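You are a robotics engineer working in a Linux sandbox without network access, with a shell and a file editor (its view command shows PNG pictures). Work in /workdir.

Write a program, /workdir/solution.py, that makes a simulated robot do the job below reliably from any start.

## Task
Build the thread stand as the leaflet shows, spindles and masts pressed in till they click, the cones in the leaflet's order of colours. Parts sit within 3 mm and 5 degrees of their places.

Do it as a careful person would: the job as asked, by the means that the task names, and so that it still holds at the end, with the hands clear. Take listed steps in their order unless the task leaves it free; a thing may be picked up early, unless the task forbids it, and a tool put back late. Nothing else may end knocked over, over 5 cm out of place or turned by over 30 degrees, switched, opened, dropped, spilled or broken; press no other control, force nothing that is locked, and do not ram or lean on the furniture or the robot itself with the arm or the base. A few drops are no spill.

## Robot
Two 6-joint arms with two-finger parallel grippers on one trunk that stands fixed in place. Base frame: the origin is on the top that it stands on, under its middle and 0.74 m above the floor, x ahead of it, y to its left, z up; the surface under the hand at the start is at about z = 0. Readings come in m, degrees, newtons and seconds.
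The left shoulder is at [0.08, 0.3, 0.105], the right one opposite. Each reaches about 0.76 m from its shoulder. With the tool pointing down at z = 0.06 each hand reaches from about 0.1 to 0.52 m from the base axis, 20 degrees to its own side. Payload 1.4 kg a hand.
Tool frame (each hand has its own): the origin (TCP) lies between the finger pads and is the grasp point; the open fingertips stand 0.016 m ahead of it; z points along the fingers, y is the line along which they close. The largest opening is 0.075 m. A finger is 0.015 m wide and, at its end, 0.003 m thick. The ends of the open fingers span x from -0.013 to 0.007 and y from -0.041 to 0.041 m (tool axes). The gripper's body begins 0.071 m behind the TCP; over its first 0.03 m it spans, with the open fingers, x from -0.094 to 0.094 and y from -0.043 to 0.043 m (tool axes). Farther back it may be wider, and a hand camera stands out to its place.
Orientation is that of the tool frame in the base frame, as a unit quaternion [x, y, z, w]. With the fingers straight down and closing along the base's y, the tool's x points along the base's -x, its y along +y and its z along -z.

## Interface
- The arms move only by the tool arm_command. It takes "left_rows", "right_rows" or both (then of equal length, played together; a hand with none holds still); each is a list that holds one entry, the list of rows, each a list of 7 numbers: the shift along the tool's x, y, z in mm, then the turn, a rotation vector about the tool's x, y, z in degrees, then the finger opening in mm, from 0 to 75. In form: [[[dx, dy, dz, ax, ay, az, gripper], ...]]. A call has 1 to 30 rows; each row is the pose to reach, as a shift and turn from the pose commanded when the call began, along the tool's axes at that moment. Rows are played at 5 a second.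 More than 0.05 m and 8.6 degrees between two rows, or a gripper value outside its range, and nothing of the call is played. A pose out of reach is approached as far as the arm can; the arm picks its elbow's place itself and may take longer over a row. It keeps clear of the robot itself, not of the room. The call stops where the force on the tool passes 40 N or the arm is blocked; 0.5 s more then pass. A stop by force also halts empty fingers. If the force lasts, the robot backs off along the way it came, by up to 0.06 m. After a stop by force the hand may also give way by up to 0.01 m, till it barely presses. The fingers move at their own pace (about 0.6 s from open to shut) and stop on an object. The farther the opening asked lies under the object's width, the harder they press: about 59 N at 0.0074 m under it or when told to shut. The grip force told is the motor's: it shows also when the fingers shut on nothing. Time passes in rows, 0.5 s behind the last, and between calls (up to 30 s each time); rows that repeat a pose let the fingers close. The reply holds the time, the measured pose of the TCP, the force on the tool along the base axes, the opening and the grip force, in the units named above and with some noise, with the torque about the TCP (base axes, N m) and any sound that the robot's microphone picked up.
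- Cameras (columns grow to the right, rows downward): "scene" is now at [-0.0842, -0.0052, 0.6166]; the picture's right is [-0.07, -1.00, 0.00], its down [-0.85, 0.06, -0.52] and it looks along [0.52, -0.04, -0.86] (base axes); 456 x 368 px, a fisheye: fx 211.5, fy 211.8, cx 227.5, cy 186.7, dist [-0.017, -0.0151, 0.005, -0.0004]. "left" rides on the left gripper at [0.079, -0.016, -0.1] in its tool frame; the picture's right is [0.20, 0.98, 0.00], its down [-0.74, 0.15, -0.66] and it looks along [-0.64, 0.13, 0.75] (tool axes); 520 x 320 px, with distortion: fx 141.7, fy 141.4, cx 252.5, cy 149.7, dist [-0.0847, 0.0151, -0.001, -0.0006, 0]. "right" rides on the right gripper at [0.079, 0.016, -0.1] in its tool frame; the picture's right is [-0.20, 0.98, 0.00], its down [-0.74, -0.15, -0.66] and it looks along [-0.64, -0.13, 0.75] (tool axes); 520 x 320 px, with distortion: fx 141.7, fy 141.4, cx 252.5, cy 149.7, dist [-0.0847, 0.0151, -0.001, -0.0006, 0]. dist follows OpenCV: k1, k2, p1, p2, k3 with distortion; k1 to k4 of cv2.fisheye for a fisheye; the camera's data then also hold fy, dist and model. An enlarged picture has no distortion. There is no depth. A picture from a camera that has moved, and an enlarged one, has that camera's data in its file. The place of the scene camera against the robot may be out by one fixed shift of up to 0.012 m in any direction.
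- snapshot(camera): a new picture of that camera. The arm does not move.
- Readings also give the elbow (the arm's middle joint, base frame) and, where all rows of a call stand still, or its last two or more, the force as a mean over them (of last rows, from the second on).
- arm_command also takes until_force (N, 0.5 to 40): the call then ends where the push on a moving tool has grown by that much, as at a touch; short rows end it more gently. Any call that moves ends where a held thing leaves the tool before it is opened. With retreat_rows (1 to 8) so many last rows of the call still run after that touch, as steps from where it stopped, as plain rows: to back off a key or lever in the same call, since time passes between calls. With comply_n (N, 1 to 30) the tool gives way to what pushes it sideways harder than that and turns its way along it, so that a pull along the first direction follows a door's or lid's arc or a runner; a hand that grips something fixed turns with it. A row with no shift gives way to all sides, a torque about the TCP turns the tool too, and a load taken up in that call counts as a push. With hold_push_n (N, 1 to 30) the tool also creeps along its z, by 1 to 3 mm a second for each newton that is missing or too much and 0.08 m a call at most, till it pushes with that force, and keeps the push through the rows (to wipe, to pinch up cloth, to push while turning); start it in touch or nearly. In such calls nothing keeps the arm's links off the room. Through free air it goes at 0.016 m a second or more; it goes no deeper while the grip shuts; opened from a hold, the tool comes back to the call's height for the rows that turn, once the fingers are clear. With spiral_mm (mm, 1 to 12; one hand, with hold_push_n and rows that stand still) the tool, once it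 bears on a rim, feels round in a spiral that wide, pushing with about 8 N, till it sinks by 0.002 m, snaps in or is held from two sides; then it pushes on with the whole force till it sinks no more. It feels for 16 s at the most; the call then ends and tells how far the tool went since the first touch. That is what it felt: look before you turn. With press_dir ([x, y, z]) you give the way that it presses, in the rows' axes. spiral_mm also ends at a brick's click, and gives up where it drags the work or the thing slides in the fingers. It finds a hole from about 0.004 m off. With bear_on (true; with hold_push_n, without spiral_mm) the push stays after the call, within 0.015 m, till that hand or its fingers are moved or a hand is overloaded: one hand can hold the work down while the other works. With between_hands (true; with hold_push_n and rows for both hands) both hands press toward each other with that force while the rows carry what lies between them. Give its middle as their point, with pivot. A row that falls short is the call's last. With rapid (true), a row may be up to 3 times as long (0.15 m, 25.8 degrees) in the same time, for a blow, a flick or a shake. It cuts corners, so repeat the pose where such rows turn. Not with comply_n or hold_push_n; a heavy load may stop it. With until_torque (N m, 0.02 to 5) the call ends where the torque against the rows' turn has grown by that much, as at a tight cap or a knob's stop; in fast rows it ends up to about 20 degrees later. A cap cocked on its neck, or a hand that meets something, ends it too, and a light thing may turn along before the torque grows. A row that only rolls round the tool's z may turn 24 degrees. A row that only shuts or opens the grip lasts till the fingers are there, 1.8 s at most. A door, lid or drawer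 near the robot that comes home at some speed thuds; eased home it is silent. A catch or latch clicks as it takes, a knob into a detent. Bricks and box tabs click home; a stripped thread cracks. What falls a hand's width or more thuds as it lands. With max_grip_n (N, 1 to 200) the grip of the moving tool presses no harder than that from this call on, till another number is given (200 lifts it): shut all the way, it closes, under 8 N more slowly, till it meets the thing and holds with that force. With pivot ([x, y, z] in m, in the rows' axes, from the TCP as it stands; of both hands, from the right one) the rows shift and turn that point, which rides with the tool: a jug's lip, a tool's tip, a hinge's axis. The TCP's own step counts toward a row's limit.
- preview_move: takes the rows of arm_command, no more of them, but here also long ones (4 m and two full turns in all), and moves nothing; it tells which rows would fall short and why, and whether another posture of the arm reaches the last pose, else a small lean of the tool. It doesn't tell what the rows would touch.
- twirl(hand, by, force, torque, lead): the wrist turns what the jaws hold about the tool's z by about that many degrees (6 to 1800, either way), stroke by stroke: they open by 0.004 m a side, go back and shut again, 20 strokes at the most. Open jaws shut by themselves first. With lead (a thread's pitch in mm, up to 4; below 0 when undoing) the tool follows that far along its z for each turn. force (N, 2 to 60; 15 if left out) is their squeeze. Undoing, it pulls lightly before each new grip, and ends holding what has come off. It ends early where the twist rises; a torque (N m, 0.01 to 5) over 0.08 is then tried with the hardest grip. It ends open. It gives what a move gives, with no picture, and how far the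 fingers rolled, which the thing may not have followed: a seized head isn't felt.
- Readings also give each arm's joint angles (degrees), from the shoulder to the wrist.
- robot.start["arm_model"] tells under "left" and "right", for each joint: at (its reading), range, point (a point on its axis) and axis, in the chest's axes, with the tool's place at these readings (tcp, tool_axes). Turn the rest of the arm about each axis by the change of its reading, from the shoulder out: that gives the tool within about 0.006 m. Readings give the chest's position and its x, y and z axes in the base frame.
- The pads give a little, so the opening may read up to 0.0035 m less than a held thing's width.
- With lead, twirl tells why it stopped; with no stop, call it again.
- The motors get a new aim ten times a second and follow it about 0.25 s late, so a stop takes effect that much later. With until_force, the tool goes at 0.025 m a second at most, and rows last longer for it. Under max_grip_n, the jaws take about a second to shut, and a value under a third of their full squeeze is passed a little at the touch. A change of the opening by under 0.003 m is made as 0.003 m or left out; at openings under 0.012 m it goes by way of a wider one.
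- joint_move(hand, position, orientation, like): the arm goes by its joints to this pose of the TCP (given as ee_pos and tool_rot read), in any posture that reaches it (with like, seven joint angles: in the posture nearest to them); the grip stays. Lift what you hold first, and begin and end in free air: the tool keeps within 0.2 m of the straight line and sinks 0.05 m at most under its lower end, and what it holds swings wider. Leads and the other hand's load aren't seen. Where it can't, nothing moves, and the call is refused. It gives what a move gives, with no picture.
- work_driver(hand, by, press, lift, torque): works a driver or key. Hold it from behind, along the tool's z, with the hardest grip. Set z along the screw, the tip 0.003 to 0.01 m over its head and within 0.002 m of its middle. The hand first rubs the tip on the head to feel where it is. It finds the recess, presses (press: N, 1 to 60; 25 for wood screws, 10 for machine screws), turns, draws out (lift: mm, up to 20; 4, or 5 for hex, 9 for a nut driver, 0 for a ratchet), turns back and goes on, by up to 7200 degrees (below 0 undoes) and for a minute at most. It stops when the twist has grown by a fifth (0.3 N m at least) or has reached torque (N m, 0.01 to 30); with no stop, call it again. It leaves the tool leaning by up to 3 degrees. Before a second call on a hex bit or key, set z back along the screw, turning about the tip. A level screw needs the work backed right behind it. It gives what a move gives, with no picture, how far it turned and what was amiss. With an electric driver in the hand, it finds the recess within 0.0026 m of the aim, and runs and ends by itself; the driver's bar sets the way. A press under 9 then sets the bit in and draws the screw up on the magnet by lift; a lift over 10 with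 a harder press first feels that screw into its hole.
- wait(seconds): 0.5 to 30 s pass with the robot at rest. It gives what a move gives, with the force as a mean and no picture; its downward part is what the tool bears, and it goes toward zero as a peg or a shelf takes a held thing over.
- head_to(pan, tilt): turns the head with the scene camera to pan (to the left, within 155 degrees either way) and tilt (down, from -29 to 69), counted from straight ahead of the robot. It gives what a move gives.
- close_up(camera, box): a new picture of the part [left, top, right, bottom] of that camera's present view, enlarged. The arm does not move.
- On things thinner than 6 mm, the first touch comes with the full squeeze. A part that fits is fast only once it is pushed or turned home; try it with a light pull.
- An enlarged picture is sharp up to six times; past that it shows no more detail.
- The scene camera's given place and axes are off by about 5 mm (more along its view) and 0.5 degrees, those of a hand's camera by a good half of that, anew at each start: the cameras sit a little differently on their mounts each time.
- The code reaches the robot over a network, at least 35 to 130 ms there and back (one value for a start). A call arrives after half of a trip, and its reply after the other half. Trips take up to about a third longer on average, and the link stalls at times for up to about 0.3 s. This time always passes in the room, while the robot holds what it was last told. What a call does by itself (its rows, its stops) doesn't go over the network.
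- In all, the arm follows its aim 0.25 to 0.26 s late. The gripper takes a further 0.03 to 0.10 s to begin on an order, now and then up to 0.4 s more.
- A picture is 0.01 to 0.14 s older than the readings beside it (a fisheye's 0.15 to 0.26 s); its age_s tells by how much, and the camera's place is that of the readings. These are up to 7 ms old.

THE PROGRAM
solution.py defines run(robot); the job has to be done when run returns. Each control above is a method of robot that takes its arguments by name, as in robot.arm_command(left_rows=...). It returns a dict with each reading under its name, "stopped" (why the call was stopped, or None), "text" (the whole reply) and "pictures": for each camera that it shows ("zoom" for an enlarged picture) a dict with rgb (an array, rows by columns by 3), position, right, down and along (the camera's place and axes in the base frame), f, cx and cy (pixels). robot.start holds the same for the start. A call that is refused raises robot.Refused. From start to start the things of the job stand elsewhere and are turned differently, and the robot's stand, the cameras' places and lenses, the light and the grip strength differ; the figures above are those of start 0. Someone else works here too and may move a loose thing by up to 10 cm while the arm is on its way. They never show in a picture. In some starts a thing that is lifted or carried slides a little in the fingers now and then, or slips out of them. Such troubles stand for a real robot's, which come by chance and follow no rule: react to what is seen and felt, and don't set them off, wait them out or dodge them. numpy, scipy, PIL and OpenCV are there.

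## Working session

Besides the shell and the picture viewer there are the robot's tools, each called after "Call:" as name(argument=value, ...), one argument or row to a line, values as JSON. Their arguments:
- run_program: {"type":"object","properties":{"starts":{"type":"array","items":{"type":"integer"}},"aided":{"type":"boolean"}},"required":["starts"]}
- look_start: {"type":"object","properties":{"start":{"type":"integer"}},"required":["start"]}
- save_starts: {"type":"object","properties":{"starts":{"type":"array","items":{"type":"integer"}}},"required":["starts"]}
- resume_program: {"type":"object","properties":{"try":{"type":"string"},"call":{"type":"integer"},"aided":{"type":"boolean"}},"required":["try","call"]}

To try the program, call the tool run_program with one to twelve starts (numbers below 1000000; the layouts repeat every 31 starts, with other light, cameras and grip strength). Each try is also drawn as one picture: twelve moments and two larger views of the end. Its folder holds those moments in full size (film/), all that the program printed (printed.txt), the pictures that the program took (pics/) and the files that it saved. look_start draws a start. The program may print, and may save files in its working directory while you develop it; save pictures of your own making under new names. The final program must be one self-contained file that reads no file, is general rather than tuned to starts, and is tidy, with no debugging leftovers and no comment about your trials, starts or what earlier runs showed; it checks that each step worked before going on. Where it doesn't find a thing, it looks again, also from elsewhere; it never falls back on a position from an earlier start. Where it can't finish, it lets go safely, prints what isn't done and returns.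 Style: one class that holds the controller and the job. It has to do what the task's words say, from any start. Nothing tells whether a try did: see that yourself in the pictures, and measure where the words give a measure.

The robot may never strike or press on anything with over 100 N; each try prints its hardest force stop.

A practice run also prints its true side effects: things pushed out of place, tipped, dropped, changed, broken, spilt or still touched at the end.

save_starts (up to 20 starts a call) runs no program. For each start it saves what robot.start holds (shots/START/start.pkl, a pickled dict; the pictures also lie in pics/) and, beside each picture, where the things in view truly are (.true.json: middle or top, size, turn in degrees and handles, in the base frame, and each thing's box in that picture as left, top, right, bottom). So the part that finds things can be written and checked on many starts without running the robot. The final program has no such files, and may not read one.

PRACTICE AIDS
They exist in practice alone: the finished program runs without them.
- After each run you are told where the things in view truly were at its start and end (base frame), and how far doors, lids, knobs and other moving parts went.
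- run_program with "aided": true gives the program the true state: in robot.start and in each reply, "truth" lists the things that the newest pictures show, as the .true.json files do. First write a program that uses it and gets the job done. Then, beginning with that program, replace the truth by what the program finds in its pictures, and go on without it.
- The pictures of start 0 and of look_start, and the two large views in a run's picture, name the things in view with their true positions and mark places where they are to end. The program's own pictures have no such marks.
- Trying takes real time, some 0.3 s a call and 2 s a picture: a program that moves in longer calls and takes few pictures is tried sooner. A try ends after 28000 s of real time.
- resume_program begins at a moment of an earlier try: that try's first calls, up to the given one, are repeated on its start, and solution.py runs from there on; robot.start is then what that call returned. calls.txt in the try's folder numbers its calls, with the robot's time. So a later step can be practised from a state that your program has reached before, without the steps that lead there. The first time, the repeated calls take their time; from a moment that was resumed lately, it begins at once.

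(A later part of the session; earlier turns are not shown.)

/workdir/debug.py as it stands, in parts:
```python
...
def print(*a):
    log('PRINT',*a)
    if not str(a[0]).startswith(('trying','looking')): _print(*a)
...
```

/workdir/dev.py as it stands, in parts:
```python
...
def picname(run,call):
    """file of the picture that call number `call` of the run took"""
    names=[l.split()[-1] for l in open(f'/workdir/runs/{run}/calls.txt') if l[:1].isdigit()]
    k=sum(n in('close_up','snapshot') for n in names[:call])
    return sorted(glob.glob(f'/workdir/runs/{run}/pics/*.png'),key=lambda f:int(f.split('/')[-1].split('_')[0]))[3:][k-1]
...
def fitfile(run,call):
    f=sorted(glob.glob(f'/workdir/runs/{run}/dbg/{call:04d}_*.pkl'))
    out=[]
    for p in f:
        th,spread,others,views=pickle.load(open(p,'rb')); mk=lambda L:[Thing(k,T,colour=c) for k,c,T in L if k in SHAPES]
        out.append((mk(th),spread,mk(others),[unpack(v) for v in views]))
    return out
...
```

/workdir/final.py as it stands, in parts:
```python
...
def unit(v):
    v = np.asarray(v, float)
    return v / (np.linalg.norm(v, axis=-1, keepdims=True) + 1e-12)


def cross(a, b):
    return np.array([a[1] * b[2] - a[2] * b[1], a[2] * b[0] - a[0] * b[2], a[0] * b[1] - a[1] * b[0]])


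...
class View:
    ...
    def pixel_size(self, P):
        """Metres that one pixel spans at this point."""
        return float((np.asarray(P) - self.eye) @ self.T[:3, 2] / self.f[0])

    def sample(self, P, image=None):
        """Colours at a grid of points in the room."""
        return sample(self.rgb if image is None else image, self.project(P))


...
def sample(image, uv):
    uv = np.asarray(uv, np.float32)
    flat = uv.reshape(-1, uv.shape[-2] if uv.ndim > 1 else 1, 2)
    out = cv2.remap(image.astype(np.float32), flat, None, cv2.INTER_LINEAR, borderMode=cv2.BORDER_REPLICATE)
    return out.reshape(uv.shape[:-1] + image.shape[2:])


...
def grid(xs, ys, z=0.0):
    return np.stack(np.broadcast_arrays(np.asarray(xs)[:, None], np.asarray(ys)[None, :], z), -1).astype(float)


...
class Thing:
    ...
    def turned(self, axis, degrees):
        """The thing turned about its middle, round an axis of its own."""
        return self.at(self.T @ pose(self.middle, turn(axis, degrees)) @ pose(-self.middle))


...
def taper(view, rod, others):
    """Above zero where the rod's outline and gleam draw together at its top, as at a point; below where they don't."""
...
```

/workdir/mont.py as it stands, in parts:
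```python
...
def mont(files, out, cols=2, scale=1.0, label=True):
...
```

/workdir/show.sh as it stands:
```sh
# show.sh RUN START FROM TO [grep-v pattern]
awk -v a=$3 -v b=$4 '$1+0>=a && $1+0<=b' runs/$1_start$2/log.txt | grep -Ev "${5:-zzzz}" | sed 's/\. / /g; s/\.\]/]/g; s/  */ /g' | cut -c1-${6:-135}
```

```bash
cd /workdir && cat src/40_shapes.py; sh show.sh 022 158 1070 1210 "hover|  reg|insp|resync|press|glide" 190 | head -50; ls runs/022_start158/dbg | grep -E "^(099|100|101|102|103).*jpg"
```

```text
# ---------------------------------------------------------------- solids

def corner_distance(a, b):
    """The signed distance from a solid, given those from two of its faces that meet squarely."""
    return np.sqrt(np.maximum(a, 0) ** 2 + np.maximum(b, 0) ** 2) + np.minimum(np.maximum(a, b), 0)


class Round:
    """A cone's frustum round the z axis."""

    def __init__(self, z0, r0, z1, r1):
        self.z0, self.r0, self.z1, self.r1 = z0, r0, z1, r1
        self.corners = np.vstack([self.ring(z0, r0, 40), self.ring(z1, r1, 40)])

    @staticmethod
    def ring(z, r, n):
        a = np.arange(n) * 2 * np.pi / n
        return np.c_[r * np.cos(a), r * np.sin(a), np.full(n, z)]

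    def distance(self, p):
        x, y, z = p[..., 0], p[..., 1], p[..., 2]
        side = np.sqrt(x * x + y * y) - np.interp(z, (self.z0, self.z1), (self.r0, self.r1))
        return corner_distance(side, np.maximum(self.z0 - z, z - self.z1))

    def surface(self, step):
        t = np.linspace(0, 1, int((self.z1 - self.z0) / step) + 2)
        return np.vstack([self.ring(z, r, int(6.3 * r / step) + 3)
                          for z, r in zip(self.z0 + t * (self.z1 - self.z0), self.r0 + t * (self.r1 - self.r0))])


class Block:
    """A box, given by its spans along x, y and z. With `end` its section changes along z to those spans."""

    def __init__(self, x, y, z, end=None):
        self.low, self.high = np.array([x, y, z], float).T
        self.corners = np.array([[a, b, c] for c, (xs, ys) in zip(z, ((x, y), end or (x, y))) for a in xs for b in ys])

    def distance(self, p):
        x, y, z = (np.maximum(self.low[k] - p[..., k], p[..., k] - self.high[k]) for k in range(3))
        return corner_distance(corner_distance(x, y), z)

    def surface(self, step):
        points = self.corners.reshape(2, 2, 2, 3)
        for axis in range(3):
            a, b = np.take(points, [0], axis), np.take(points, [1], axis)
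            count = int(np.linalg.norm(b - a, axis=-1).max() / step) + 2
            points = np.concatenate([a + t * (b - a) for t in np.linspace(0, 1, count)], axis)
        outer = np.ones(points.shape[:3], bool)
        outer[1:-1, 1:-1, 1:-1] = False
        return points[outer]


def lathe(*profile):
    """Frusta through a profile of (height, radius) in mm."""
    return [Round(*np.array([*a, *b]) / 1000) for a, b in zip(profile, profile[1:]) if b[0] > a[0]]


class Thing:
    """Convex solids at a pose. A part's frame has its origin in the middle of its foot, and z up."""

    def __init__(self, kind, T, solids=None, colour=None):
        self.kind, self.T = kind, T
        self.match, self.seen, self.drift = 0.0, 0.0, np.zeros(3)
        self.view, self.votes = None, 0.0      # of a lying rod: where it was found, and how sure its point is
        self.solids = SHAPES[kind] if solids is None else solids
        self.colour = colour or COLOUR_OF.get(kind)
        self.corners = np.vstack([s.corners for s in self.solids])
        self.middle = (self.corners.min(0) + self.corners.max(0)) / 2
        self.centre = apply(T, self.middle)
        self.radius = np.linalg.norm(self.corners - self.middle, axis=1).max()
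        self.height = self.corners[:, 2].max()
        self.outline = apply(T, self.corners)
        self.box = np.array([self.outline.min(0), self.outline.max(0)])

    def at(self, T):
        moved = Thing(self.kind, T, self.solids, self.colour)
        moved.view, moved.votes = self.view, self.votes
        return moved

    @property
    def lean(self):
        return angle_between(self.T[:3, 2], UP)

    def distance(self, P):
        p = (P - self.T[:3, 3]) @ self.T[:3, :3]
        return np.min([s.distance(p) for s in self.solids], axis=0)

    def surface(self, step):
        return np.vstack([s.surface(step) for s in self.solids])

    def points(self, step=0.02):
        """Points all over it, in the room."""
        return apply(self.T, self.surface(step))

    def turned(self, axis, degrees):
        """The thing turned about its middle, round an axis of its own."""
        return self.at(self.T @ pose(self.middle, turn(axis, degrees)) @ pose(-self.middle))


SHAPES = {
    'spindle': lathe((0, 2.1), (1.5, 3), (96, 3), (101, 1.2)),
    'mast': lathe((0, 2), (3, 4), (16, 4), (16, 5.5), (150, 5.5), (150, 2.7), (164, 2.7), (168, 1)),
    'holder': lathe((0, 20.6), (4, 20.6), (4, 14), (50, 8.3)),
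    'cone': lathe((0, 16.5), (8, 16), (8, 22), (86, 15.7), (86, 6.5), (95, 5.7)),
    'bar': [Block((-0.011, 0.011), (-0.168, 0.168), (0, 0.012))],
    'base': [Block((-0.066, BASE_BACK), (-BASE_HALF, BASE_HALF), (MAT_Z - BASE_Z, 0))],
    'rack': [Block((-0.149, 0.149), (-0.03, 0.03), (0, 0.03))],
}
COLOUR_OF = {'spindle': 'steel', 'mast': 'steel', 'holder': 'black', 'bar': 'navy', 'rack': 'wood'}


def hand_solids(hand, width):
    """The gripper in its tool frame: two fingers of three pieces each, then the body and the camera."""
    solids = []
    for s in (1, -1):
        def section(back, thickness):
            return (-back, 0.005), tuple(sorted([s * width / 2, s * (width / 2 + thickness)]))
        solids += [Block(*section(0.049, 0.010), (-0.02, 0.016), section(0.010, 0.003)),
                   Block(*section(0.090, 0.028), (-0.05, -0.02), section(0.049, 0.010)),
                   Block(*section(0.090, 0.028), (-0.071, -0.05))]
    lens = -0.017 * SIDE[hand]
    return solids + [Block((-0.094, 0.008), (-0.048, 0.048), (-0.092, -0.071)),
                     Block((-0.076, -0.012), (-0.032, 0.032), (-0.19, -0.092)),
                     Block((-0.015, 0.075), (-0.007 + min(lens, 0), 0.007 + max(lens, 0)), (-0.125, -0.102)),
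                     Block((0.069, 0.103), (lens - 0.015, lens + 0.015), (-0.122, -0.088))]


def link(a, b, radius):
    """A rod from point a to point b."""
    length = np.linalg.norm(b - a)
    return Thing('robot', pose(a, swing(UP, b - a)), [Round(-radius / 2, radius, length + radius / 2, radius)])


def arm_links(hand, q):
    points = arm_chain(hand, q)[1]
    foot = Thing('robot', pose(points[0] * [1, 1, 0]), [Block((-0.045, 0.045), (-0.11, 0.11), (0, 0.018)),
                                                        Round(0, 0.065, 0.13, 0.065)])
    elbow = points[2] + 0.03 * unit(points[2] - points[1])
    return [foot, link(points[1], elbow, 0.068), link(points[2], points[3], 0.06), link(points[3], points[4], 0.045)]


HEAD_POST = [Thing('robot', np.eye(4), [Round(0, 0.058, 0.05, 0.05)]), link(np.zeros(3), np.array([-0.09, 0, 0.4]), 0.028)]
1071 settle 4 [-0.3 -0 -2.3]
1074 fit mast d [ 0.3 0.2 -0.1] [ 0 -0 0.1] m 0.62 s 0.68 dr [ 0.1 0 -0.4] nv 2 c [ 501.6 -360.4 131.1] lean 0.7 
1081 settle 7 [-0.2 -0.3 -0.7]
1084 fit mast d [-0.9 -0.5 0.5] [-0 0.1 -0.1] m 0.59 s 0.68 dr [ 0.1 0.1 -0.1] nv 2 c [ 500.9 -360.6 130.5] lean 0.9 
1085 dip [ 0.5 -0.6 8.4] -> [-0.7 0.4 -1.1]
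1088 fingers 35.6
1090 travel right p[ 8 -667 289] hd -98 tilt 33 err [ 0.3 -0.1 0.1] 0.0s
1093 fit rack d [0 0 0] [0 0 0] m 0.63 s 1.00 dr [0 0 0] nv 1 c [ 375.5 -360.3 21 ] lean 0.0 
1094 fit mast d [ 0.3 -0.6 0.2] [ 2.4 0.2 -0 ] m 0.24 s 0.79 dr [0 0 0] nv 1 c [ 460.1 -364.6 104.1] lean 2.4 
1095 fit mast d [ 0.2 -0.5 0.1] [ 1.4 0.7 -0 ] m 0.21 s 0.82 dr [0 0 0] nv 1 c [ 502.7 -363.1 104.1] lean 1.5 
1096 fit mast d [-0.6 -0.4 0.2] [-2.8 2.9 0 ] m 0.26 s 0.81 dr [0 0 0] nv 1 c [ 378.7 -261.9 104 ] lean 4.0 
1128 travel right p[ 434 -391 240] hd 0 tilt 25 err [-0.2 -1.5 -0.2] 0.0s
1134 travel right p[ 465 -261 240] hd 48 tilt 34 err [ 0.8 -0.9 -3 ] 0.0s
1142 travel right p[ 254 -410 240] hd -10 tilt 25 err [0.8 2.1 1.4] 0.0s
1149 travel right p[ 175 -210 240] hd 63 tilt 42 err [-0.9 -0.2 -0.3] 0.0s
1157 travel right p[ 8 -667 289] hd -98 tilt 33 err [ 2.2 0.9 -0 ] 0.1s
1160 travel left p[466 89 240] hd -56 tilt 37 err [-0.1 3 1.2] 0.1s
1167 travel left p[407 189 240] hd -0 tilt 25 err [ 0.1 -2.5 -2.3] 0.0s
1176 travel left p[227 290 240] hd 21 tilt 34 err [0.8 0.5 2.3] 0.0s
1181 travel left p[176 10 240] hd -80 tilt 25 err [ 1.1 0.6 -1.5] 0.0s
1187 glimpse left mast [ 309.8 -153.7 35.5] lean 90 match 0.28 seen 0.00 2s
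1189 travel left p[ 8 667 289] hd 98 tilt 33 err [2.7 1.8 2.2] 0.1s
1192 travel right p[ 175 -210 240] hd 63 tilt 42 err [ 0.6 -1 1 ] 0.1s
1195 rested [ 309.8 -153.7 35.5] lean 90 m 0.01 
1196 travel right p[ 465 -261 240] hd 48 tilt 34 err [-1.9 2.9 -0.4] 0.0s
1199 rested [ 309.8 -153.7 35.5] lean 90 m 0.04 
1200 travel right p[ 8 -667 289] hd -98 tilt 33 err [0.3 0.6 0.1] 0.1s
1203 travel left p[176 10 240] hd -80 tilt 25 err [1.2 2.3 3.7] 0.1s
1206 travel left p[ 8 667 289] hd 98 tilt 33 err [1.9 1.1 2.1] 0.1s
1206 PRINT looking again: there is no way to take a mast
1209 fit rack d [0 0 0] [0 0 0] m 0.63 s 1.00 dr [0 0 0] nv 1 c [ 375.5 -360.3 21 ] lean 0.0 
1210 fit mast d [ 0.1 -0.8 0.1] [ 1.6 0 -0 ] m 0.23 s 0.78 dr [0 0 0] nv 1 c [ 459.6 -363.7 104.1] lean 1.6 
0991_138_mast.jpg
0991_139_mast.jpg
0996_140_mast.jpg
0996_141_mast.jpg
1006_142_mast.jpg
1010_143_mast.jpg
1020_144_mast.jpg
1033_145_mast.jpg
1037_146_mast.jpg
```

```bash
cd /workdir && cat dev.py; cat mont.py | head -30; ls runs/022_start174/film
```

```text
import glob,json,pickle,sys,os
for f in sorted(glob.glob('/workdir/src/[1-6]*.py')): exec(compile(open(f).read(),f,'exec'))
from mont import mont
np.set_printoptions(precision=4,suppress=True,linewidth=200)
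def load(p):
    p=p[:-4] if p.endswith('.png') else p
    d=json.load(open(p+'.json')); d['rgb']=cv2.imread(p+'.png')[...,::-1].copy()
    return View(d)
def save(name,im,scale=1):
    im=np.clip(im,0,255).astype(np.uint8)
    if im.ndim==3: im=im[...,::-1]
    if scale!=1: im=cv2.resize(im,None,fx=scale,fy=scale,interpolation=cv2.INTER_CUBIC)
    cv2.imwrite('/workdir/view/'+name+'.png',im)
def last(k=1): return sorted(glob.glob('/workdir/runs/*'))[-k]
def survey_log(s,run='008'):
    d=pickle.load(open(f'/workdir/runs/{run}_start{s}/log.pkl','rb'))
    t=[t for t in d['truth'] if t['name']=='stand base'][0]
    base=pose([*t['centre'][:2],0.03],turn(UP,t['yaw']+90))@pose([0.0095,0,0])
    g=sight_base(View(d['base']),base,0.04)
    return d,base,g.view.T
def draw(view,thing,im,k=1,col=(255,0,255)):
    for s in thing.solids:
        uv=(view.project(apply(thing.T,s.corners))+0.5)*k-0.5
        cv2.polylines(im,[np.round(cv2.convexHull(uv.astype(np.float32))*16).astype(np.int32)],True,col,1,cv2.LINE_AA,4)
def crop(view,things,k=4,pad=10,size=None,lines=True):
    im=cv2.resize(view.rgb,None,fx=k,fy=k,interpolation=cv2.INTER_CUBIC)
    if lines:
        for t in things: draw(view,t,im,k)
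    uv=view.project(things[0].outline); lo=np.maximum((uv.min(0)-pad)*k,0).astype(int); hi=((uv.max(0)+pad)*k).astype(int)
    return im[lo[1]:hi[1],lo[0]:hi[0],::-1].copy()
def picname(run,call):
    """file of the picture that call number `call` of the run took"""
    names=[l.split()[-1] for l in open(f'/workdir/runs/{run}/calls.txt') if l[:1].isdigit()]
    k=sum(n in('close_up','snapshot') for n in names[:call])
    return sorted(glob.glob(f'/workdir/runs/{run}/pics/*.png'),key=lambda f:int(f.split('/')[-1].split('_')[0]))[3:][k-1]
def pics(run,calls,cols=2,scale=1.0): mont([picname(run,c) for c in calls],'/workdir/view/m.png',cols,scale)
def unpack(p):
    d,jpg,T,white,cover=p; d=dict(d); d['rgb']=cv2.imdecode(jpg,1); v=View(d,T,white)
    class S:
        def __init__(s,c): s.corners=c
    v.cover=[Thing('robot',T,[S(c) for c in cs]) for T,cs in cover]; return v
def fitfile(run,call):
    f=sorted(glob.glob(f'/workdir/runs/{run}/dbg/{call:04d}_*.pkl'))
    out=[]
    for p in f:
        th,spread,others,views=pickle.load(open(p,'rb')); mk=lambda L:[Thing(k,T,colour=c) for k,c,T in L if k in SHAPES]
        out.append((mk(th),spread,mk(others),[unpack(v) for v in views]))
    return out
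def regcases(run,which='False'):
    L=open(f'/workdir/runs/{run}/log.txt').read().split('\n'); base=None
    for l in L:
        w=l.replace('[',' ').replace(']',' ').split()
        if len(w)>1 and w[1]=='base': base=pose(np.array(w[2:5],float)/1000,turn(UP,float(w[5])))
        if len(w)>2 and w[1]=='track' and w[2]!='FAILED': base=nudged(base,np.array([float(w[2]),float(w[3]),0,0,0,float(w[4])])/1000)
        if len(w)>2 and w[1]=='reg' and w[2]==which:
            n=int(w[0]); F=fitfile(run,n+2)
            if F and len(F[0][3])==2:
                v=F[0][3][0]; p=load(picname(run,n))
                if np.allclose(p.data['position'],v.data['position'],atol=3e-4): yield n,View(p.data,v.T,v.white),base,F[0][0][0]
import sys, cv2, numpy as np
def mont(files, out, cols=2, scale=1.0, label=True):
    ims=[cv2.imread(f) if isinstance(f,str) else f for f in files]
    ims=[cv2.resize(i,None,fx=scale,fy=scale,interpolation=cv2.INTER_CUBIC if scale>1 else cv2.INTER_AREA) for i in ims]
    h=max(i.shape[0] for i in ims); w=max(i.shape[1] for i in ims)
    rows=(len(ims)+cols-1)//cols
    M=np.zeros((rows*h,cols*w,3),np.uint8)
    for k,i in enumerate(ims):
        r,c=divmod(k,cols)
        M[r*h:r*h+i.shape[0],c*w:c*w+i.shape[1]]=i
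        if label and isinstance(files[k],str):
            cv2.putText(M,files[k].split('/')[-1][:-4],(c*w+3,r*h+12),cv2.FONT_HERSHEY_SIMPLEX,0.4,(0,255,255),1)
    cv2.imwrite(out,M)
if __name__=='__main__':
    mont(sys.argv[4:],sys.argv[1],int(sys.argv[2]),float(sys.argv[3]))
00_0s.png
01_28s.png
02_89s.png
03_130s.png
04_204s.png
05_283s.png
06_446s.png
07_625s.png
08_796s.png
09_945s.png
10_1173s.png
11_1265s.png
```

```bash
cd /workdir && D=runs/022_start158/dbg; python3 -c "
from mont import mont
mont(['$D/0991_139_mast.jpg','$D/0996_141_mast.jpg','$D/1006_142_mast.jpg','$D/1020_144_mast.jpg'],'view/m.png',2,0.9)"; ls $D | grep -E "^(109|120).*jpg"; ls runs/022_start174/dbg | grep -E "^(077).*jpg"
```

```text
1093_152_rack.jpg
1094_153_mast.jpg
1095_154_mast.jpg
1096_155_mast.jpg
1209_156_rack.jpg
0772_104_rack.jpg
0773_105_mast.jpg
0774_106_mast.jpg
0775_107_mast.jpg
```

View /workdir/view/m.png

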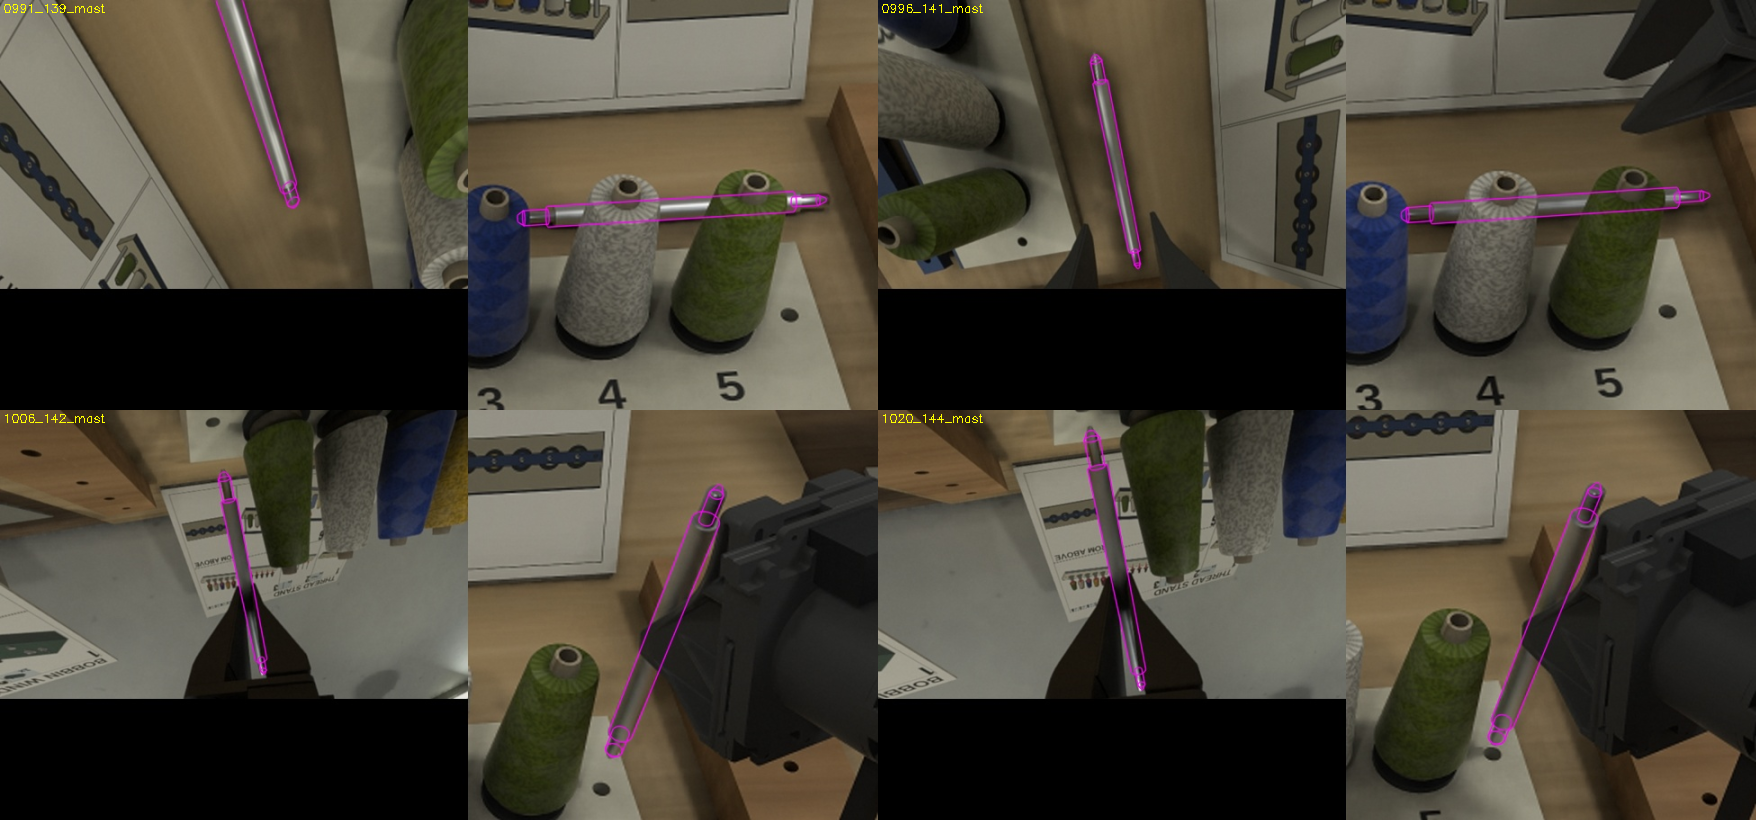

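```bash
cd /workdir && cat t59.py | head -50; cat > t64.py <<'E'
from dev import *
ims=[]
for call in (991,996,1006,1020):
    (g,f),sp,o,V=fitfile('022_start158',call)[-1]
    for v in V:
        fl=f.turned([1,0,0],180)
        print(call,'top %.2f foot %.2f'%(taper(v,f,o),taper(v,fl,o)),'px %.2f'%(v.pixel_size(f.centre)*1000))
        for r in (f,fl):
            ahead,side=r.T[:3,2],unit(cross(r.T[:3,2],v.eye-r.centre))
            off=grid(r.height/2+0.0002*np.arange(-150,50),0.0002*np.arange(-50,50))
            ims.append(np.clip(v.sample(r.centre+off[...,:2]@[ahead,side])*1.5,0,255).astype(np.uint8)[::-1,:,::-1].copy())
mont(ims,'view/m.png',8,2)
E
python3 t64.py
```

```text
from t57 import *
ns={}
for f in sorted(glob.glob('/workdir/src_v8/[1-6]*.py')): exec(open(f).read(),ns)
old=ns['fit_ends']
part=int(sys.argv[1]); R={}
for n,(cls,r,c,f,o,V) in enumerate(cases()):
    if n%2!=part: continue
    base=([t.T for t in o if t.kind=='base']+[pose([9,9,9])])[0]
    sp=motions([0.001,0.001,0.0003],[0.3,0.3,1]) if f.lean>45 else motions([0.001,0.001,0.002],[0.7,0.7,0.7])
    for off in (0,(-1)**(n//2)*0.014):
        g=f.at(f.T@pose(off*UP))
        e=[(fn(g,V,sp,o,base).centre-f.centre)@f.T[:3,2]*1000 for fn in (old,fit_ends)]
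        R.setdefault((cls,f.kind,off!=0),[]).append(np.abs(e)>3.5)
        if abs(e[1])>3.5: print(cls,f.kind,r,c,off,np.round(e,1))
for k,v in R.items(): print(k,np.sum(v,0),len(v))
991 top 0.00 foot 0.02 px 0.50
991 top 0.17 foot 0.02 px 0.49
996 top 0.31 foot 0.18 px 0.74
996 top 0.19 foot 0.01 px 0.49
1006 top 0.00 foot -0.01 px 0.75
1006 top -0.06 foot 0.05 px 0.40
1020 top 0.00 foot 0.32 px 0.58
1020 top -0.06 foot 0.24 px 0.40
```

View /workdir/view/m.png

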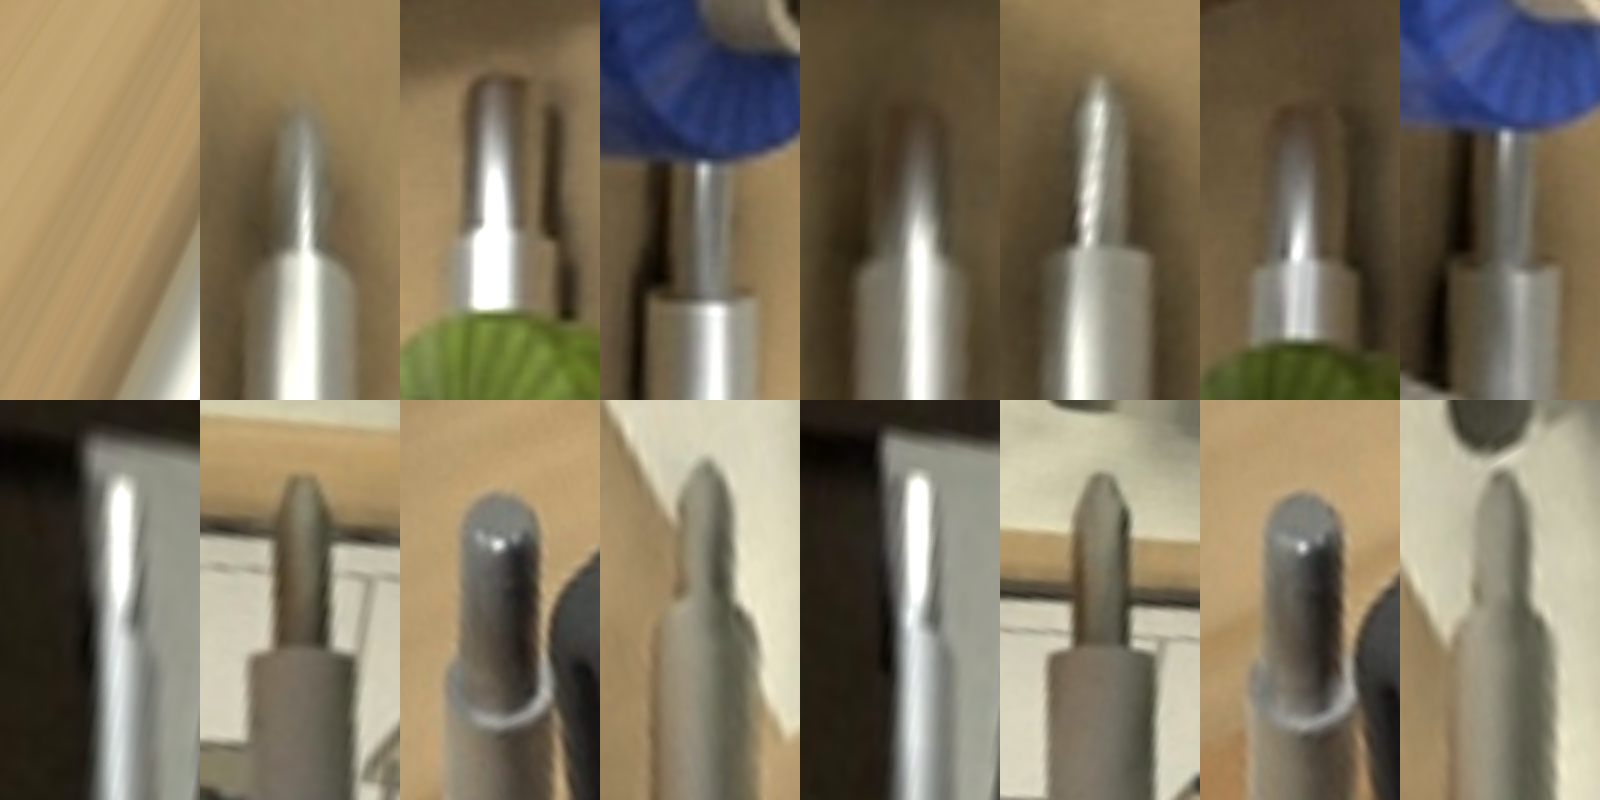

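```bash
cd /workdir && D=runs/022_start174/dbg; E=runs/022_start158/dbg; python3 -c "
from dev import *
mont(['$D/0772_104_rack.jpg','$D/0773_105_mast.jpg','$D/0774_106_mast.jpg','$E/1093_152_rack.jpg','$E/1095_154_mast.jpg',picname('022_start168',1090)],'view/m.png',3,1.0)"; grep -n "END" runs/022_start174/log.txt runs/022_start168/log.txt runs/022_start164/log.txt runs/022_start158/log.txt| cut -c1-600; sh show.sh 022 164 78 500 "hover|  reg|insp|resync|press|glide|travel|dip|settle|AIM|nv 2 c .*lean [0-9]\.[0-9] " 170 | head -70
```

```text
runs/022_start174/log.txt:826:1064 END holder [ 0. 116. 25.] 0 | cone [ 0. 116. 52.] 0 | holder [ 2. -116. 25.] 0 | cone [ 0. 56. 52.] 0 | holder [ 0. 58. 25.] 0 | cone [ 1. 0. 52.] 0 | holder [ 0. 0. 25.] 0 | cone [ 2. -59. 52.] 0 | holder [ 1. -59. 25.] 0 | cone [ 2. -116. 52.] 0 | bar [-168. -23. -18.] 0 | spindle [ -1. 115. 35.] 0 | spindle [ 0. 57. 36.] 0 | spindle [ 0. -1. 35.] 0 | mast [ -0. 154. 68.] 0
runs/022_start168/log.txt:1008:1229 END holder [ 1. 116. 25.] 0 | cone [ 1. 117. 52.] 0 | holder [ -1. -117. 25.] 0 | cone [ 2. 57. 52.] 0 | holder [ 1. 58. 25.] 0 | cone [ 0. 1. 52.] 0 | holder [ 0. -0. 25.] 0 | cone [ 1. -59. 52.] 0 | holder [ 1. -59. 25.] 0 | cone [ -1. -117. 52.] 0 | bar [-48. -24. 6.] 0 | spindle [ 1. 116. 35.] 0 | spindle [ 1. 58. 35.] 0 | spindle [ -1. -116. 35.] 0 | spindle [ 0. -0. 35.] 0
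runs/022_start164/log.txt:941:1276 END holder [ 92. 143. 1.] 0 | cone [ 84. 329. 24.] 0 | holder [113. 73. 1.] 0 | cone [-172. 206. 24.] 0 | holder [113. -0. 1.] 0 | cone [ 94. 241. 24.] 0 | holder [114. -73. 1.] 0 | cone [-135. 421. -11.] 95 | holder [ 217. -298. 1.] 0 | cone [ 7. 312. 24.] 0 | bar [-113. -27. -6.] 0 | spindle [-115. -354. -27.] 90 | spindle [ 0. 116. 35.] 0 | spindle [ 1. 58. 35.] 0 | spindle [ 1. -0. 35.] 0
runs/022_start158/log.txt:1166:1448 END holder [ 0. 117. 25.] 0 | cone [ -1. 117. 52.] 0 | holder [ 1. -58. 25.] 0 | cone [ 0. 58. 52.] 0 | holder [ 0. 58. 25.] 0 | cone [ 0. 0. 52.] 0 | holder [ 0. 0. 25.] 0 | cone [ 1. -59. 52.] 0 | holder [ 0. -116. 25.] 0 | cone [ 0. -116. 52.] 0 | bar [-106. -1. -6.] 0 | spindle [ 0. 116. 35.] 0 | spindle [ 0. 58. 35.] 0 | spindle [ 0. 0. 35.] 0 | spindle [ 0. -58. 35.] 0
 79 fingers 4.6
 82 fit rack d [ -0.7 0.4 -10.9] [ 0.6 -0.3 0.1] m 0.67 s 0.93 dr [0 0 0] nv 1 c [ 378.2 -367.7 22.1] lean 0.6 
 82 hangs False
 82 PRINT FORCED DROP spindle p[ 252 -375 140] hd -57 tilt 20
 83 PRINT trying again: the held thing left the tool (forced)
 84 fingers 29.6
 89 fit holder d [-3 -1 -0.8] [ 0.5 4.9 -0 ] m 0.49 s 0.66 dr [0 0 0] nv 1 c [ 596.1 -407.3 30.3] lean 0.7 TE [-0.3 -1.3 -0.7] 0
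 90 fit rack d [ 0 -0.4 0 ] [ 0 0 -0] m 0.62 s 0.97 dr [0 0 0] nv 1 c [ 378.9 -368.4 21 ] lean 0.0 
 91 fit spindle d [ 0 -0.1 0 ] [-0.8 1.9 0 ] m 0.66 s 0.67 dr [0 0 0] nv 1 c [ 254.8 -374.1 70.5] lean 2.1 TE [-17 15.9 -5.5] 28
 91 === spindle steel -> spindle 1 0s cost 1.2 right [ 296 -373 71] lean 1 grip 20/82 | take 0.2 p[ 296 -373 102] hd 5 tilt 19 open 30 | put 0.3 p[359 -3 96] hd 73 tilt 2
 99 fingers 4.6
 102 fit rack d [ -0 0.2 -11.9] [ 0.5 -0.5 0.2] m 0.68 s 0.97 dr [0 0 0] nv 1 c [ 378.8 -368.3 21.1] lean 0.7 
 102 hangs False
 138 TEXT ['heard: snap'] w 0.075 0.0048
 140 fingers 29.6
 146 === spindle steel -> spindle 2 0s cost 1.1 right [ 337 -370 70] lean 0 grip 15/82 | take 0.1 p[ 337 -370 102] hd 4 tilt 15 open 30 | put 0.5 p[362 -61 96] hd 63 tilt
 154 fingers 4.6
 157 fit rack d [ -0.3 0.5 -11.3] [ 0.8 -0.4 0.2] m 0.63 s 0.81 dr [0 0 0] nv 1 c [ 378.6 -368 21.7] lean 0.9 
 157 hangs False
 181 TEXT ['heard: snap'] w 0.075 0.0046
 183 fingers 29.6
 189 === spindle steel -> spindle 3 0s cost 0.9 right [ 379 -368 71] lean 0 grip 15/82 | take 0.1 p[ 379 -368 102] hd 3 tilt 15 open 30 | put 0.3 p[ 365 -119 96] hd 63 ti
 198 fingers 4.6
 201 fit rack d [ -1.1 1.3 -10 ] [ 0.8 -0.1 0 ] m 0.62 s 0.74 dr [0 0 0] nv 1 c [ 377.8 -367.3 23 ] lean 0.8 
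 201 hangs False
 220 TEXT ['heard: snap'] w 0.075 0.0046
 222 fingers 29.6
 227 === spindle steel -> spindle 4 0s cost 2.9 right [ 422 -367 71] lean 1 grip 50/79 | take 0.0 p[ 406 -365 100] hd -7 tilt 49 open 30 | put 0.9 p[ 356 -188 93] hd 43 t
 235 fingers 4.0
 238 fit rack d [ -0.6 0.6 -11 ] [ 0.5 -0.3 0.1] m 0.69 s 0.92 dr [0 0 0] nv 1 c [ 378.2 -367.8 22 ] lean 0.6 
 238 hangs False
 304 TEXT ['heard: snap'] w 0.075 0.0042
 306 fingers 30.4
 311 === spindle steel -> spindle 5 0s cost 0.9 right [ 255 -374 71] lean 2 grip 15/66 | take 0.1 p[ 255 -374 86] hd -44 tilt 14 open 30 | put 0.7 p[ 371 -235 80] hd 43 t
 315 PRINT trying again: a spindle is not where it was
 319 fit rack d [0 0 0] [0 0 0] m 0.64 s 1.00 dr [0 0 0] nv 1 c [ 378.9 -368.4 21 ] lean 0.0 
 320 fit spindle d [-0.2 0 0 ] [-1.3 -1.4 -0 ] m 0.24 s 0.68 dr [0 0 0] nv 1 c [ 251.7 -373.5 70.5] lean 1.9 TE none
 321 fit spindle d [-0.1 -0.1 0 ] [0.4 1 0 ] m 0.24 s 0.69 dr [0 0 0] nv 1 c [ 295.9 -373.1 70.5] lean 1.1 TE none
 322 fit spindle d [-0.3 -0.1 -0 ] [ 0.3 -0.7 -0 ] m 0.23 s 0.69 dr [0 0 0] nv 1 c [ 336.1 -370.9 70.5] lean 0.8 TE none
 323 fit spindle d [0.3 0.3 0.1] [ 1.1 -0.9 -0 ] m 0.24 s 0.70 dr [0 0 0] nv 1 c [ 378.4 -369 70.5] lean 1.4 TE none
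 324 fit spindle d [-0.2 -0.2 -0 ] [-0.8 -0.5 -0 ] m 0.25 s 0.70 dr [0 0 0] nv 1 c [ 420.2 -365.8 70.5] lean 0.9 TE none
 325 fit spindle d [-0.1 -0 -0 ] [-0.3 -0.2 0 ] m 0.22 s 0.73 dr [0 0 0] nv 1 c [ 370.4 -234.5 70.5] lean 0.3 TE none
 356 glimpse None spindle [ 262.9 -487.6 6.3] lean 86 match 0.72 seen 0.00 TE [-2.6 3.2 3.3] 90 8s
 356 glimpse None spindle [ 263.2 -488.1 6.1] lean 86 match 0.71 seen 0.00 TE [-2.2 2.8 3.1] 90 8s
 356 glimpse None spindle [ 237.1 -486.6 3 ] lean 90 match 0.44 seen 0.00 TE [-28.4 4.6 0 ] 90 8s
 356 glimpse None spindle [ 218.3 -481.8 3.1] lean 90 match 0.31 seen 0.00 TE none 8s
 360 rested [ 262.4 -488.6 6 ] lean 86 m 0.71 TE [-3.1 2.2 3 ] 90
 360 fit spindle d [-0 1.7 -0.2] [0 0.1 0.7] m 0.64 s 0.73 dr [0.9 0.5 0.1] nv 2 c [ 262.2 -487.5 5.9] lean 86.3 TE [-3.2 3.3 2.9] 90
 360 found spindle [ 263 -487.1 6.1] lean 86 TE [-2.4 3.8 3.1] 90 9s
 361 === spindle steel -> a free place 16s cost 22.0 right [ 263 -487 6] lean 86 grip 60/90 | take 2.9 p[ 226 -478 22] hd -13 tilt 26 open 30 | put 15.5 p[ 172 -116 17] h
 365 rested [ 261.6 -488.1 6 ] lean 87 m 0.69 TE [-3.9 2.8 3 ] 90
 365 fit spindle d [0.3 1.5 0.3] [-0 -0.2 1.1] m 0.62 s 0.50 dr [0 0.9 0.9] nv 2 c [ 261.6 -487.5 6.1] lean 86.7 TE [-3.9 3.3 3.1] 90
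 370 fingers 0.0
 370 PRINT trying again: the fingers did not close on the spindle
 371 fingers 29.8
 376 fit rack d [0 0 0] [0 0 0] m 0.64 s 1.00 dr [0 0 0] nv 1 c [ 378.9 -368.4 21 ] lean 0.0 
 377 fit spindle d [0.8 0.3 0.3] [ 5.1 -1.8 -0 ] m 0.26 s 0.70 dr [0 0 0] nv 1 c [ 252.3 -378.8 70.5] lean 5.4 TE none
 378 fit spindle d [-0 -0.1 0 ] [-0.1 1.3 -0 ] m 0.25 s 0.67 dr [0 0 0] nv 1 c [ 296.2 -372.6 70.5] lean 1.3 TE none
 379 fit spindle d [-0 -0 0] [ 0.5 -0.8 -0 ] m 0.22 s 0.69 dr [0 0 0] nv 1 c [ 336.2 -370.9 70.5] lean 0.9 TE none
 380 fit spindle d [-0.2 -0.2 0 ] [-0.5 -0.5 0 ] m 0.24 s 0.70 dr [0 0 0] nv 1 c [ 378.3 -368.1 70.5] lean 0.7 TE none
 381 fit spindle d [-0 -0.2 0 ] [ 0.3 1 -0 ] m 0.23 s 0.71 dr [0 0 0] nv 1 c [ 421.7 -366.7 70.5] lean 1.0 TE none
 382 fit spindle d [ 0.1 -0.1 0.1] [ 1.2 1.5 -0 ] m 0.23 s 0.72 dr [0 0 0] nv 1 c [ 372.1 -235.9 70.5] lean 1.9 TE none
 413 glimpse None spindle [ 263.6 -487.2 6.3] lean 86 match 0.72 seen 0.00 TE [-1.9 3.7 3.3] 90 8s
 413 glimpse None spindle [ 261.6 -487.1 6.3] lean 86 match 0.72 seen 0.00 TE [-3.9 3.8 3.3] 90 8s
 413 glimpse None spindle [ 229.4 -480.2 7.6] lean 85 match 0.40 seen 0.00 TE [-36 11.1 4.6] 90 8s
 413 glimpse None spindle [ 227.4 -484.3 3 ] lean 90 match 0.39 seen 0.00 TE [-38.1 7.1 -0 ] 90 8s
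 417 rested [ 242.9 -486.1 3.1] lean 90 m 0.49 TE [-22.6 5 0.1] 90
 417 fit spindle d [ 0.8 0.3 -0 ] [-0 -0 -1.6] m 0.64 s 0.52 dr [-0.7 0.5 -0.5] nv 2 c [ 244 -484.4 3 ] lean 89.9 TE [-21.4 6.8 0 ] 90
 417 fit spindle d [-0.7 -0.1 -0 ] [ 0 0 -0.5] m 0.62 s 0.73 dr [ 0 0.2 -0.1] nv 2 c [ 265 -488.4 3 ] lean 89.9 TE [-0.5 2.4 -0 ] 90
 417 found spindle [ 265 -488.2 2.9] lean 90 TE [-0.5 2.6 -0.1] 90 9s
```

View /workdir/view/m.png

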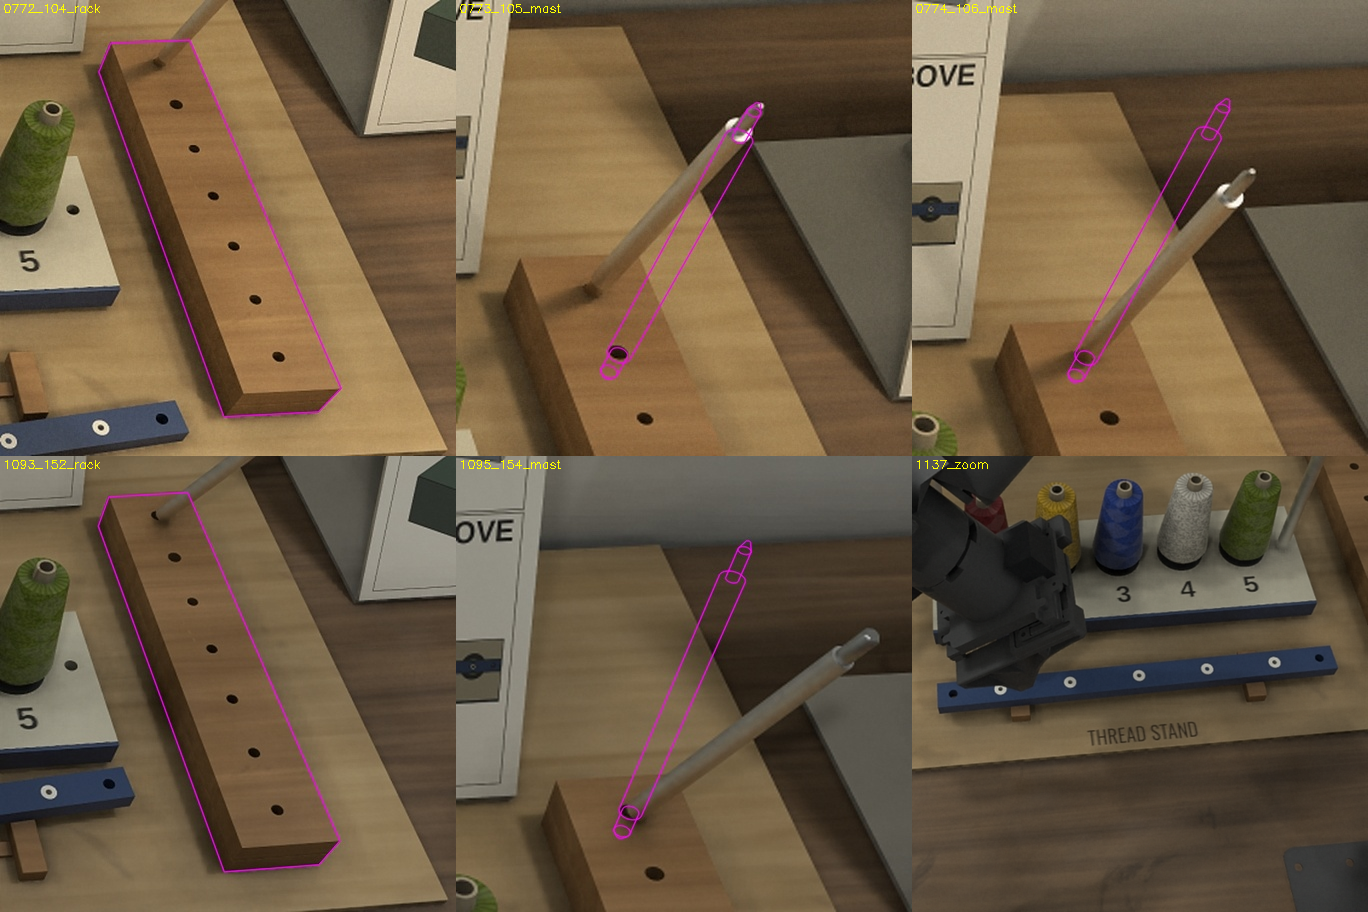

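```bash
cd /workdir && D=runs/022_start164/dbg; ls $D | grep -E "^(009[0-9]|010[0-9]|031[0-9]|036[0-9]|041[0-9]|042[0-9]).*jpg" | tr '\n' ' '; sh show.sh 022 164 361 372 "insp" 200; sh show.sh 022 164 418 438 "insp" 200;  python3 -c "
from dev import *
G=lambda p:sorted(glob.glob('$D/'+p+'*.jpg'))[-1]
mont([G('0091'),G('0102'),G('0157'),G('0360'),G('0365'),G('0417')],'view/m.png',2,0.85)"
```

```text
0090_011_rack.jpg 0091_012_spindle.jpg 0095_013_spindle.jpg 0102_014_rack.jpg 0106_015_spindle.jpg 0315_041_spindle.jpg 0315_042_spindle.jpg 0315_043_spindle.jpg 0319_044_rack.jpg 0360_051_spindle.jpg 0365_052_spindle.jpg 0417_060_spindle.jpg 0417_061_spindle.jpg  361 travel right p[ 8 -667 289] hd -98 tilt 33 err [ 1.8 -0.4 1.1] 0.0s
 361 === spindle steel -> a free place 16s cost 22.0 right [ 263 -487 6] lean 86 grip 60/90 | take 2.9 p[ 226 -478 22] hd -13 tilt 26 open 30 | put 15.5 p[ 172 -116 17] hd 138 tilt 30
 362 travel right p[ 193 -471 89] hd -13 tilt 26 err [-3 -1.8 0.5] 0.0s
 363 reg True [ 1.9 1.2 -0.7] 10
 365 rested [ 261.6 -488.1 6 ] lean 87 m 0.69 TE [-3.9 2.8 3 ] 90
 365 fit spindle d [0.3 1.5 0.3] [-0 -0.2 1.1] m 0.62 s 0.50 dr [0 0.9 0.9] nv 2 c [ 261.6 -487.5 6.1] lean 86.7 TE [-3.9 3.3 3.1] 90
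 366 glide [ 199.8 -472.8 73.1] err [-1.9 0.7 -2.6] F [-1.2 0.4 0.4] w 30.4
 367 glide [ 219.2 -477.4 32.8] err [-1.4 1.1 -0.5] F [-0.2 -0.6 2.1] w 30.4
 368 settle 1 [ 0.3 -0.7 0.5]
 369 glide [ 224 -478.6 18.7] err [-2.7 1.2 3 ] F [-2.1 0.1 6.7] w 30.4
 370 fingers 0.0
 370 PRINT trying again: the fingers did not close on the spindle
 371 fingers 29.8
 418 travel right p[ 8 -667 289] hd -98 tilt 33 err [ 0.9 -1.5 0.6] 0.0s
 418 === spindle steel -> spindle 5 16s cost 25.3 right [ 265 -488 3] lean 90 grip 55/93 | take 21.6 p[ 223 -482 19] hd -1 tilt 36 open 30 | put 1.1 p[ 357 -243 107] hd 33 tilt 55
 418 hover right (array([-0.1, -0.1, 0.2]), np.float64(-6.449657158100678), 25)
 419 travel right p[ 290 -223 230] hd -6 tilt 25 err [ 0 -1.5 -0.9] 0.0s
 420 reg True [0.4 0.2 0.4] 0
 420 hover right (array([ 0 , -0.1, 0.2]), np.float64(23.092476113186514), 35)
 421 travel right p[ 367 -169 270] hd 23 tilt 35 err [-1.2 -0.7 -2.6] 0.0s
 422 reg True [ 0.5 -0.6 -0.2] 0
 422 hover right (array([0 , 0 , 0.2]), np.float64(9.811858043105431), 40)
 423 travel right p[363 -89 230] hd 10 tilt 40 err [-0 1.2 -3.1] 0.0s
 424 reg True [-0.7 0.3 -0.2] 0
 424 hover right (array([ 0.1, -0.1, 0.2]), np.float64(33.077871592949144), 25)
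 425 travel right p[ 420 -216 230] hd 33 tilt 25 err [-0.1 0.7 -0 ] 0.0s
 426 reg True [-0.4 0.5 -0.2] 0
 426 hover right (array([ 0 , -0.3, 0.2]), np.float64(44.63456447040616), 15)
 427 travel right p[ 380 -419 250] hd 8 tilt 30 err [ 0.8 -0.9 0.2] 0.0s
 428 reg True [-1 0.4 0.5] 0
 429 travel right p[ 8 -667 289] hd -98 tilt 33 err [ 0.6 -0 0.5] 0.0s
 430 travel right p[ 179 -481 80] hd -1 tilt 36 err [-1.4 -0.2 -1.9] 0.0s
 431 reg True [ 0.7 4.2 -1.6] 1
 433 rested [ 262.7 -487.8 6.1] lean 87 m 0.69 TE [-2.8 3.1 3.1] 90
 433 fit spindle d [ 0 2 -0.1] [-0 0 2] m 0.51 s 0.50 dr [-0.3 1.3 -0.9] nv 2 c [ 262.4 -487.4 6.1] lean 86.5 TE [-3.1 3.4 3.1] 90
 434 glide [ 187.7 -480.6 69.6] err [-0.3 0.4 -0.9] F [-0.8 1.1 -0.8] w 30.0
 435 glide [ 214 -480.8 33 ] err [-0.3 0.5 -0.9] F [-1.2 0 0.1] w 30.0
 435 settle 0 [ 0.3 -0.5 0.9]
 436 glide [ 220.6 -480.9 19.9] err [-0.4 2.6 0.3] F [-2.2 -0.1 3.1] w 30.0
 437 fingers 0.0
 437 PRINT trying again: the fingers did not close on the spindle
 438 fingers 30.0
```

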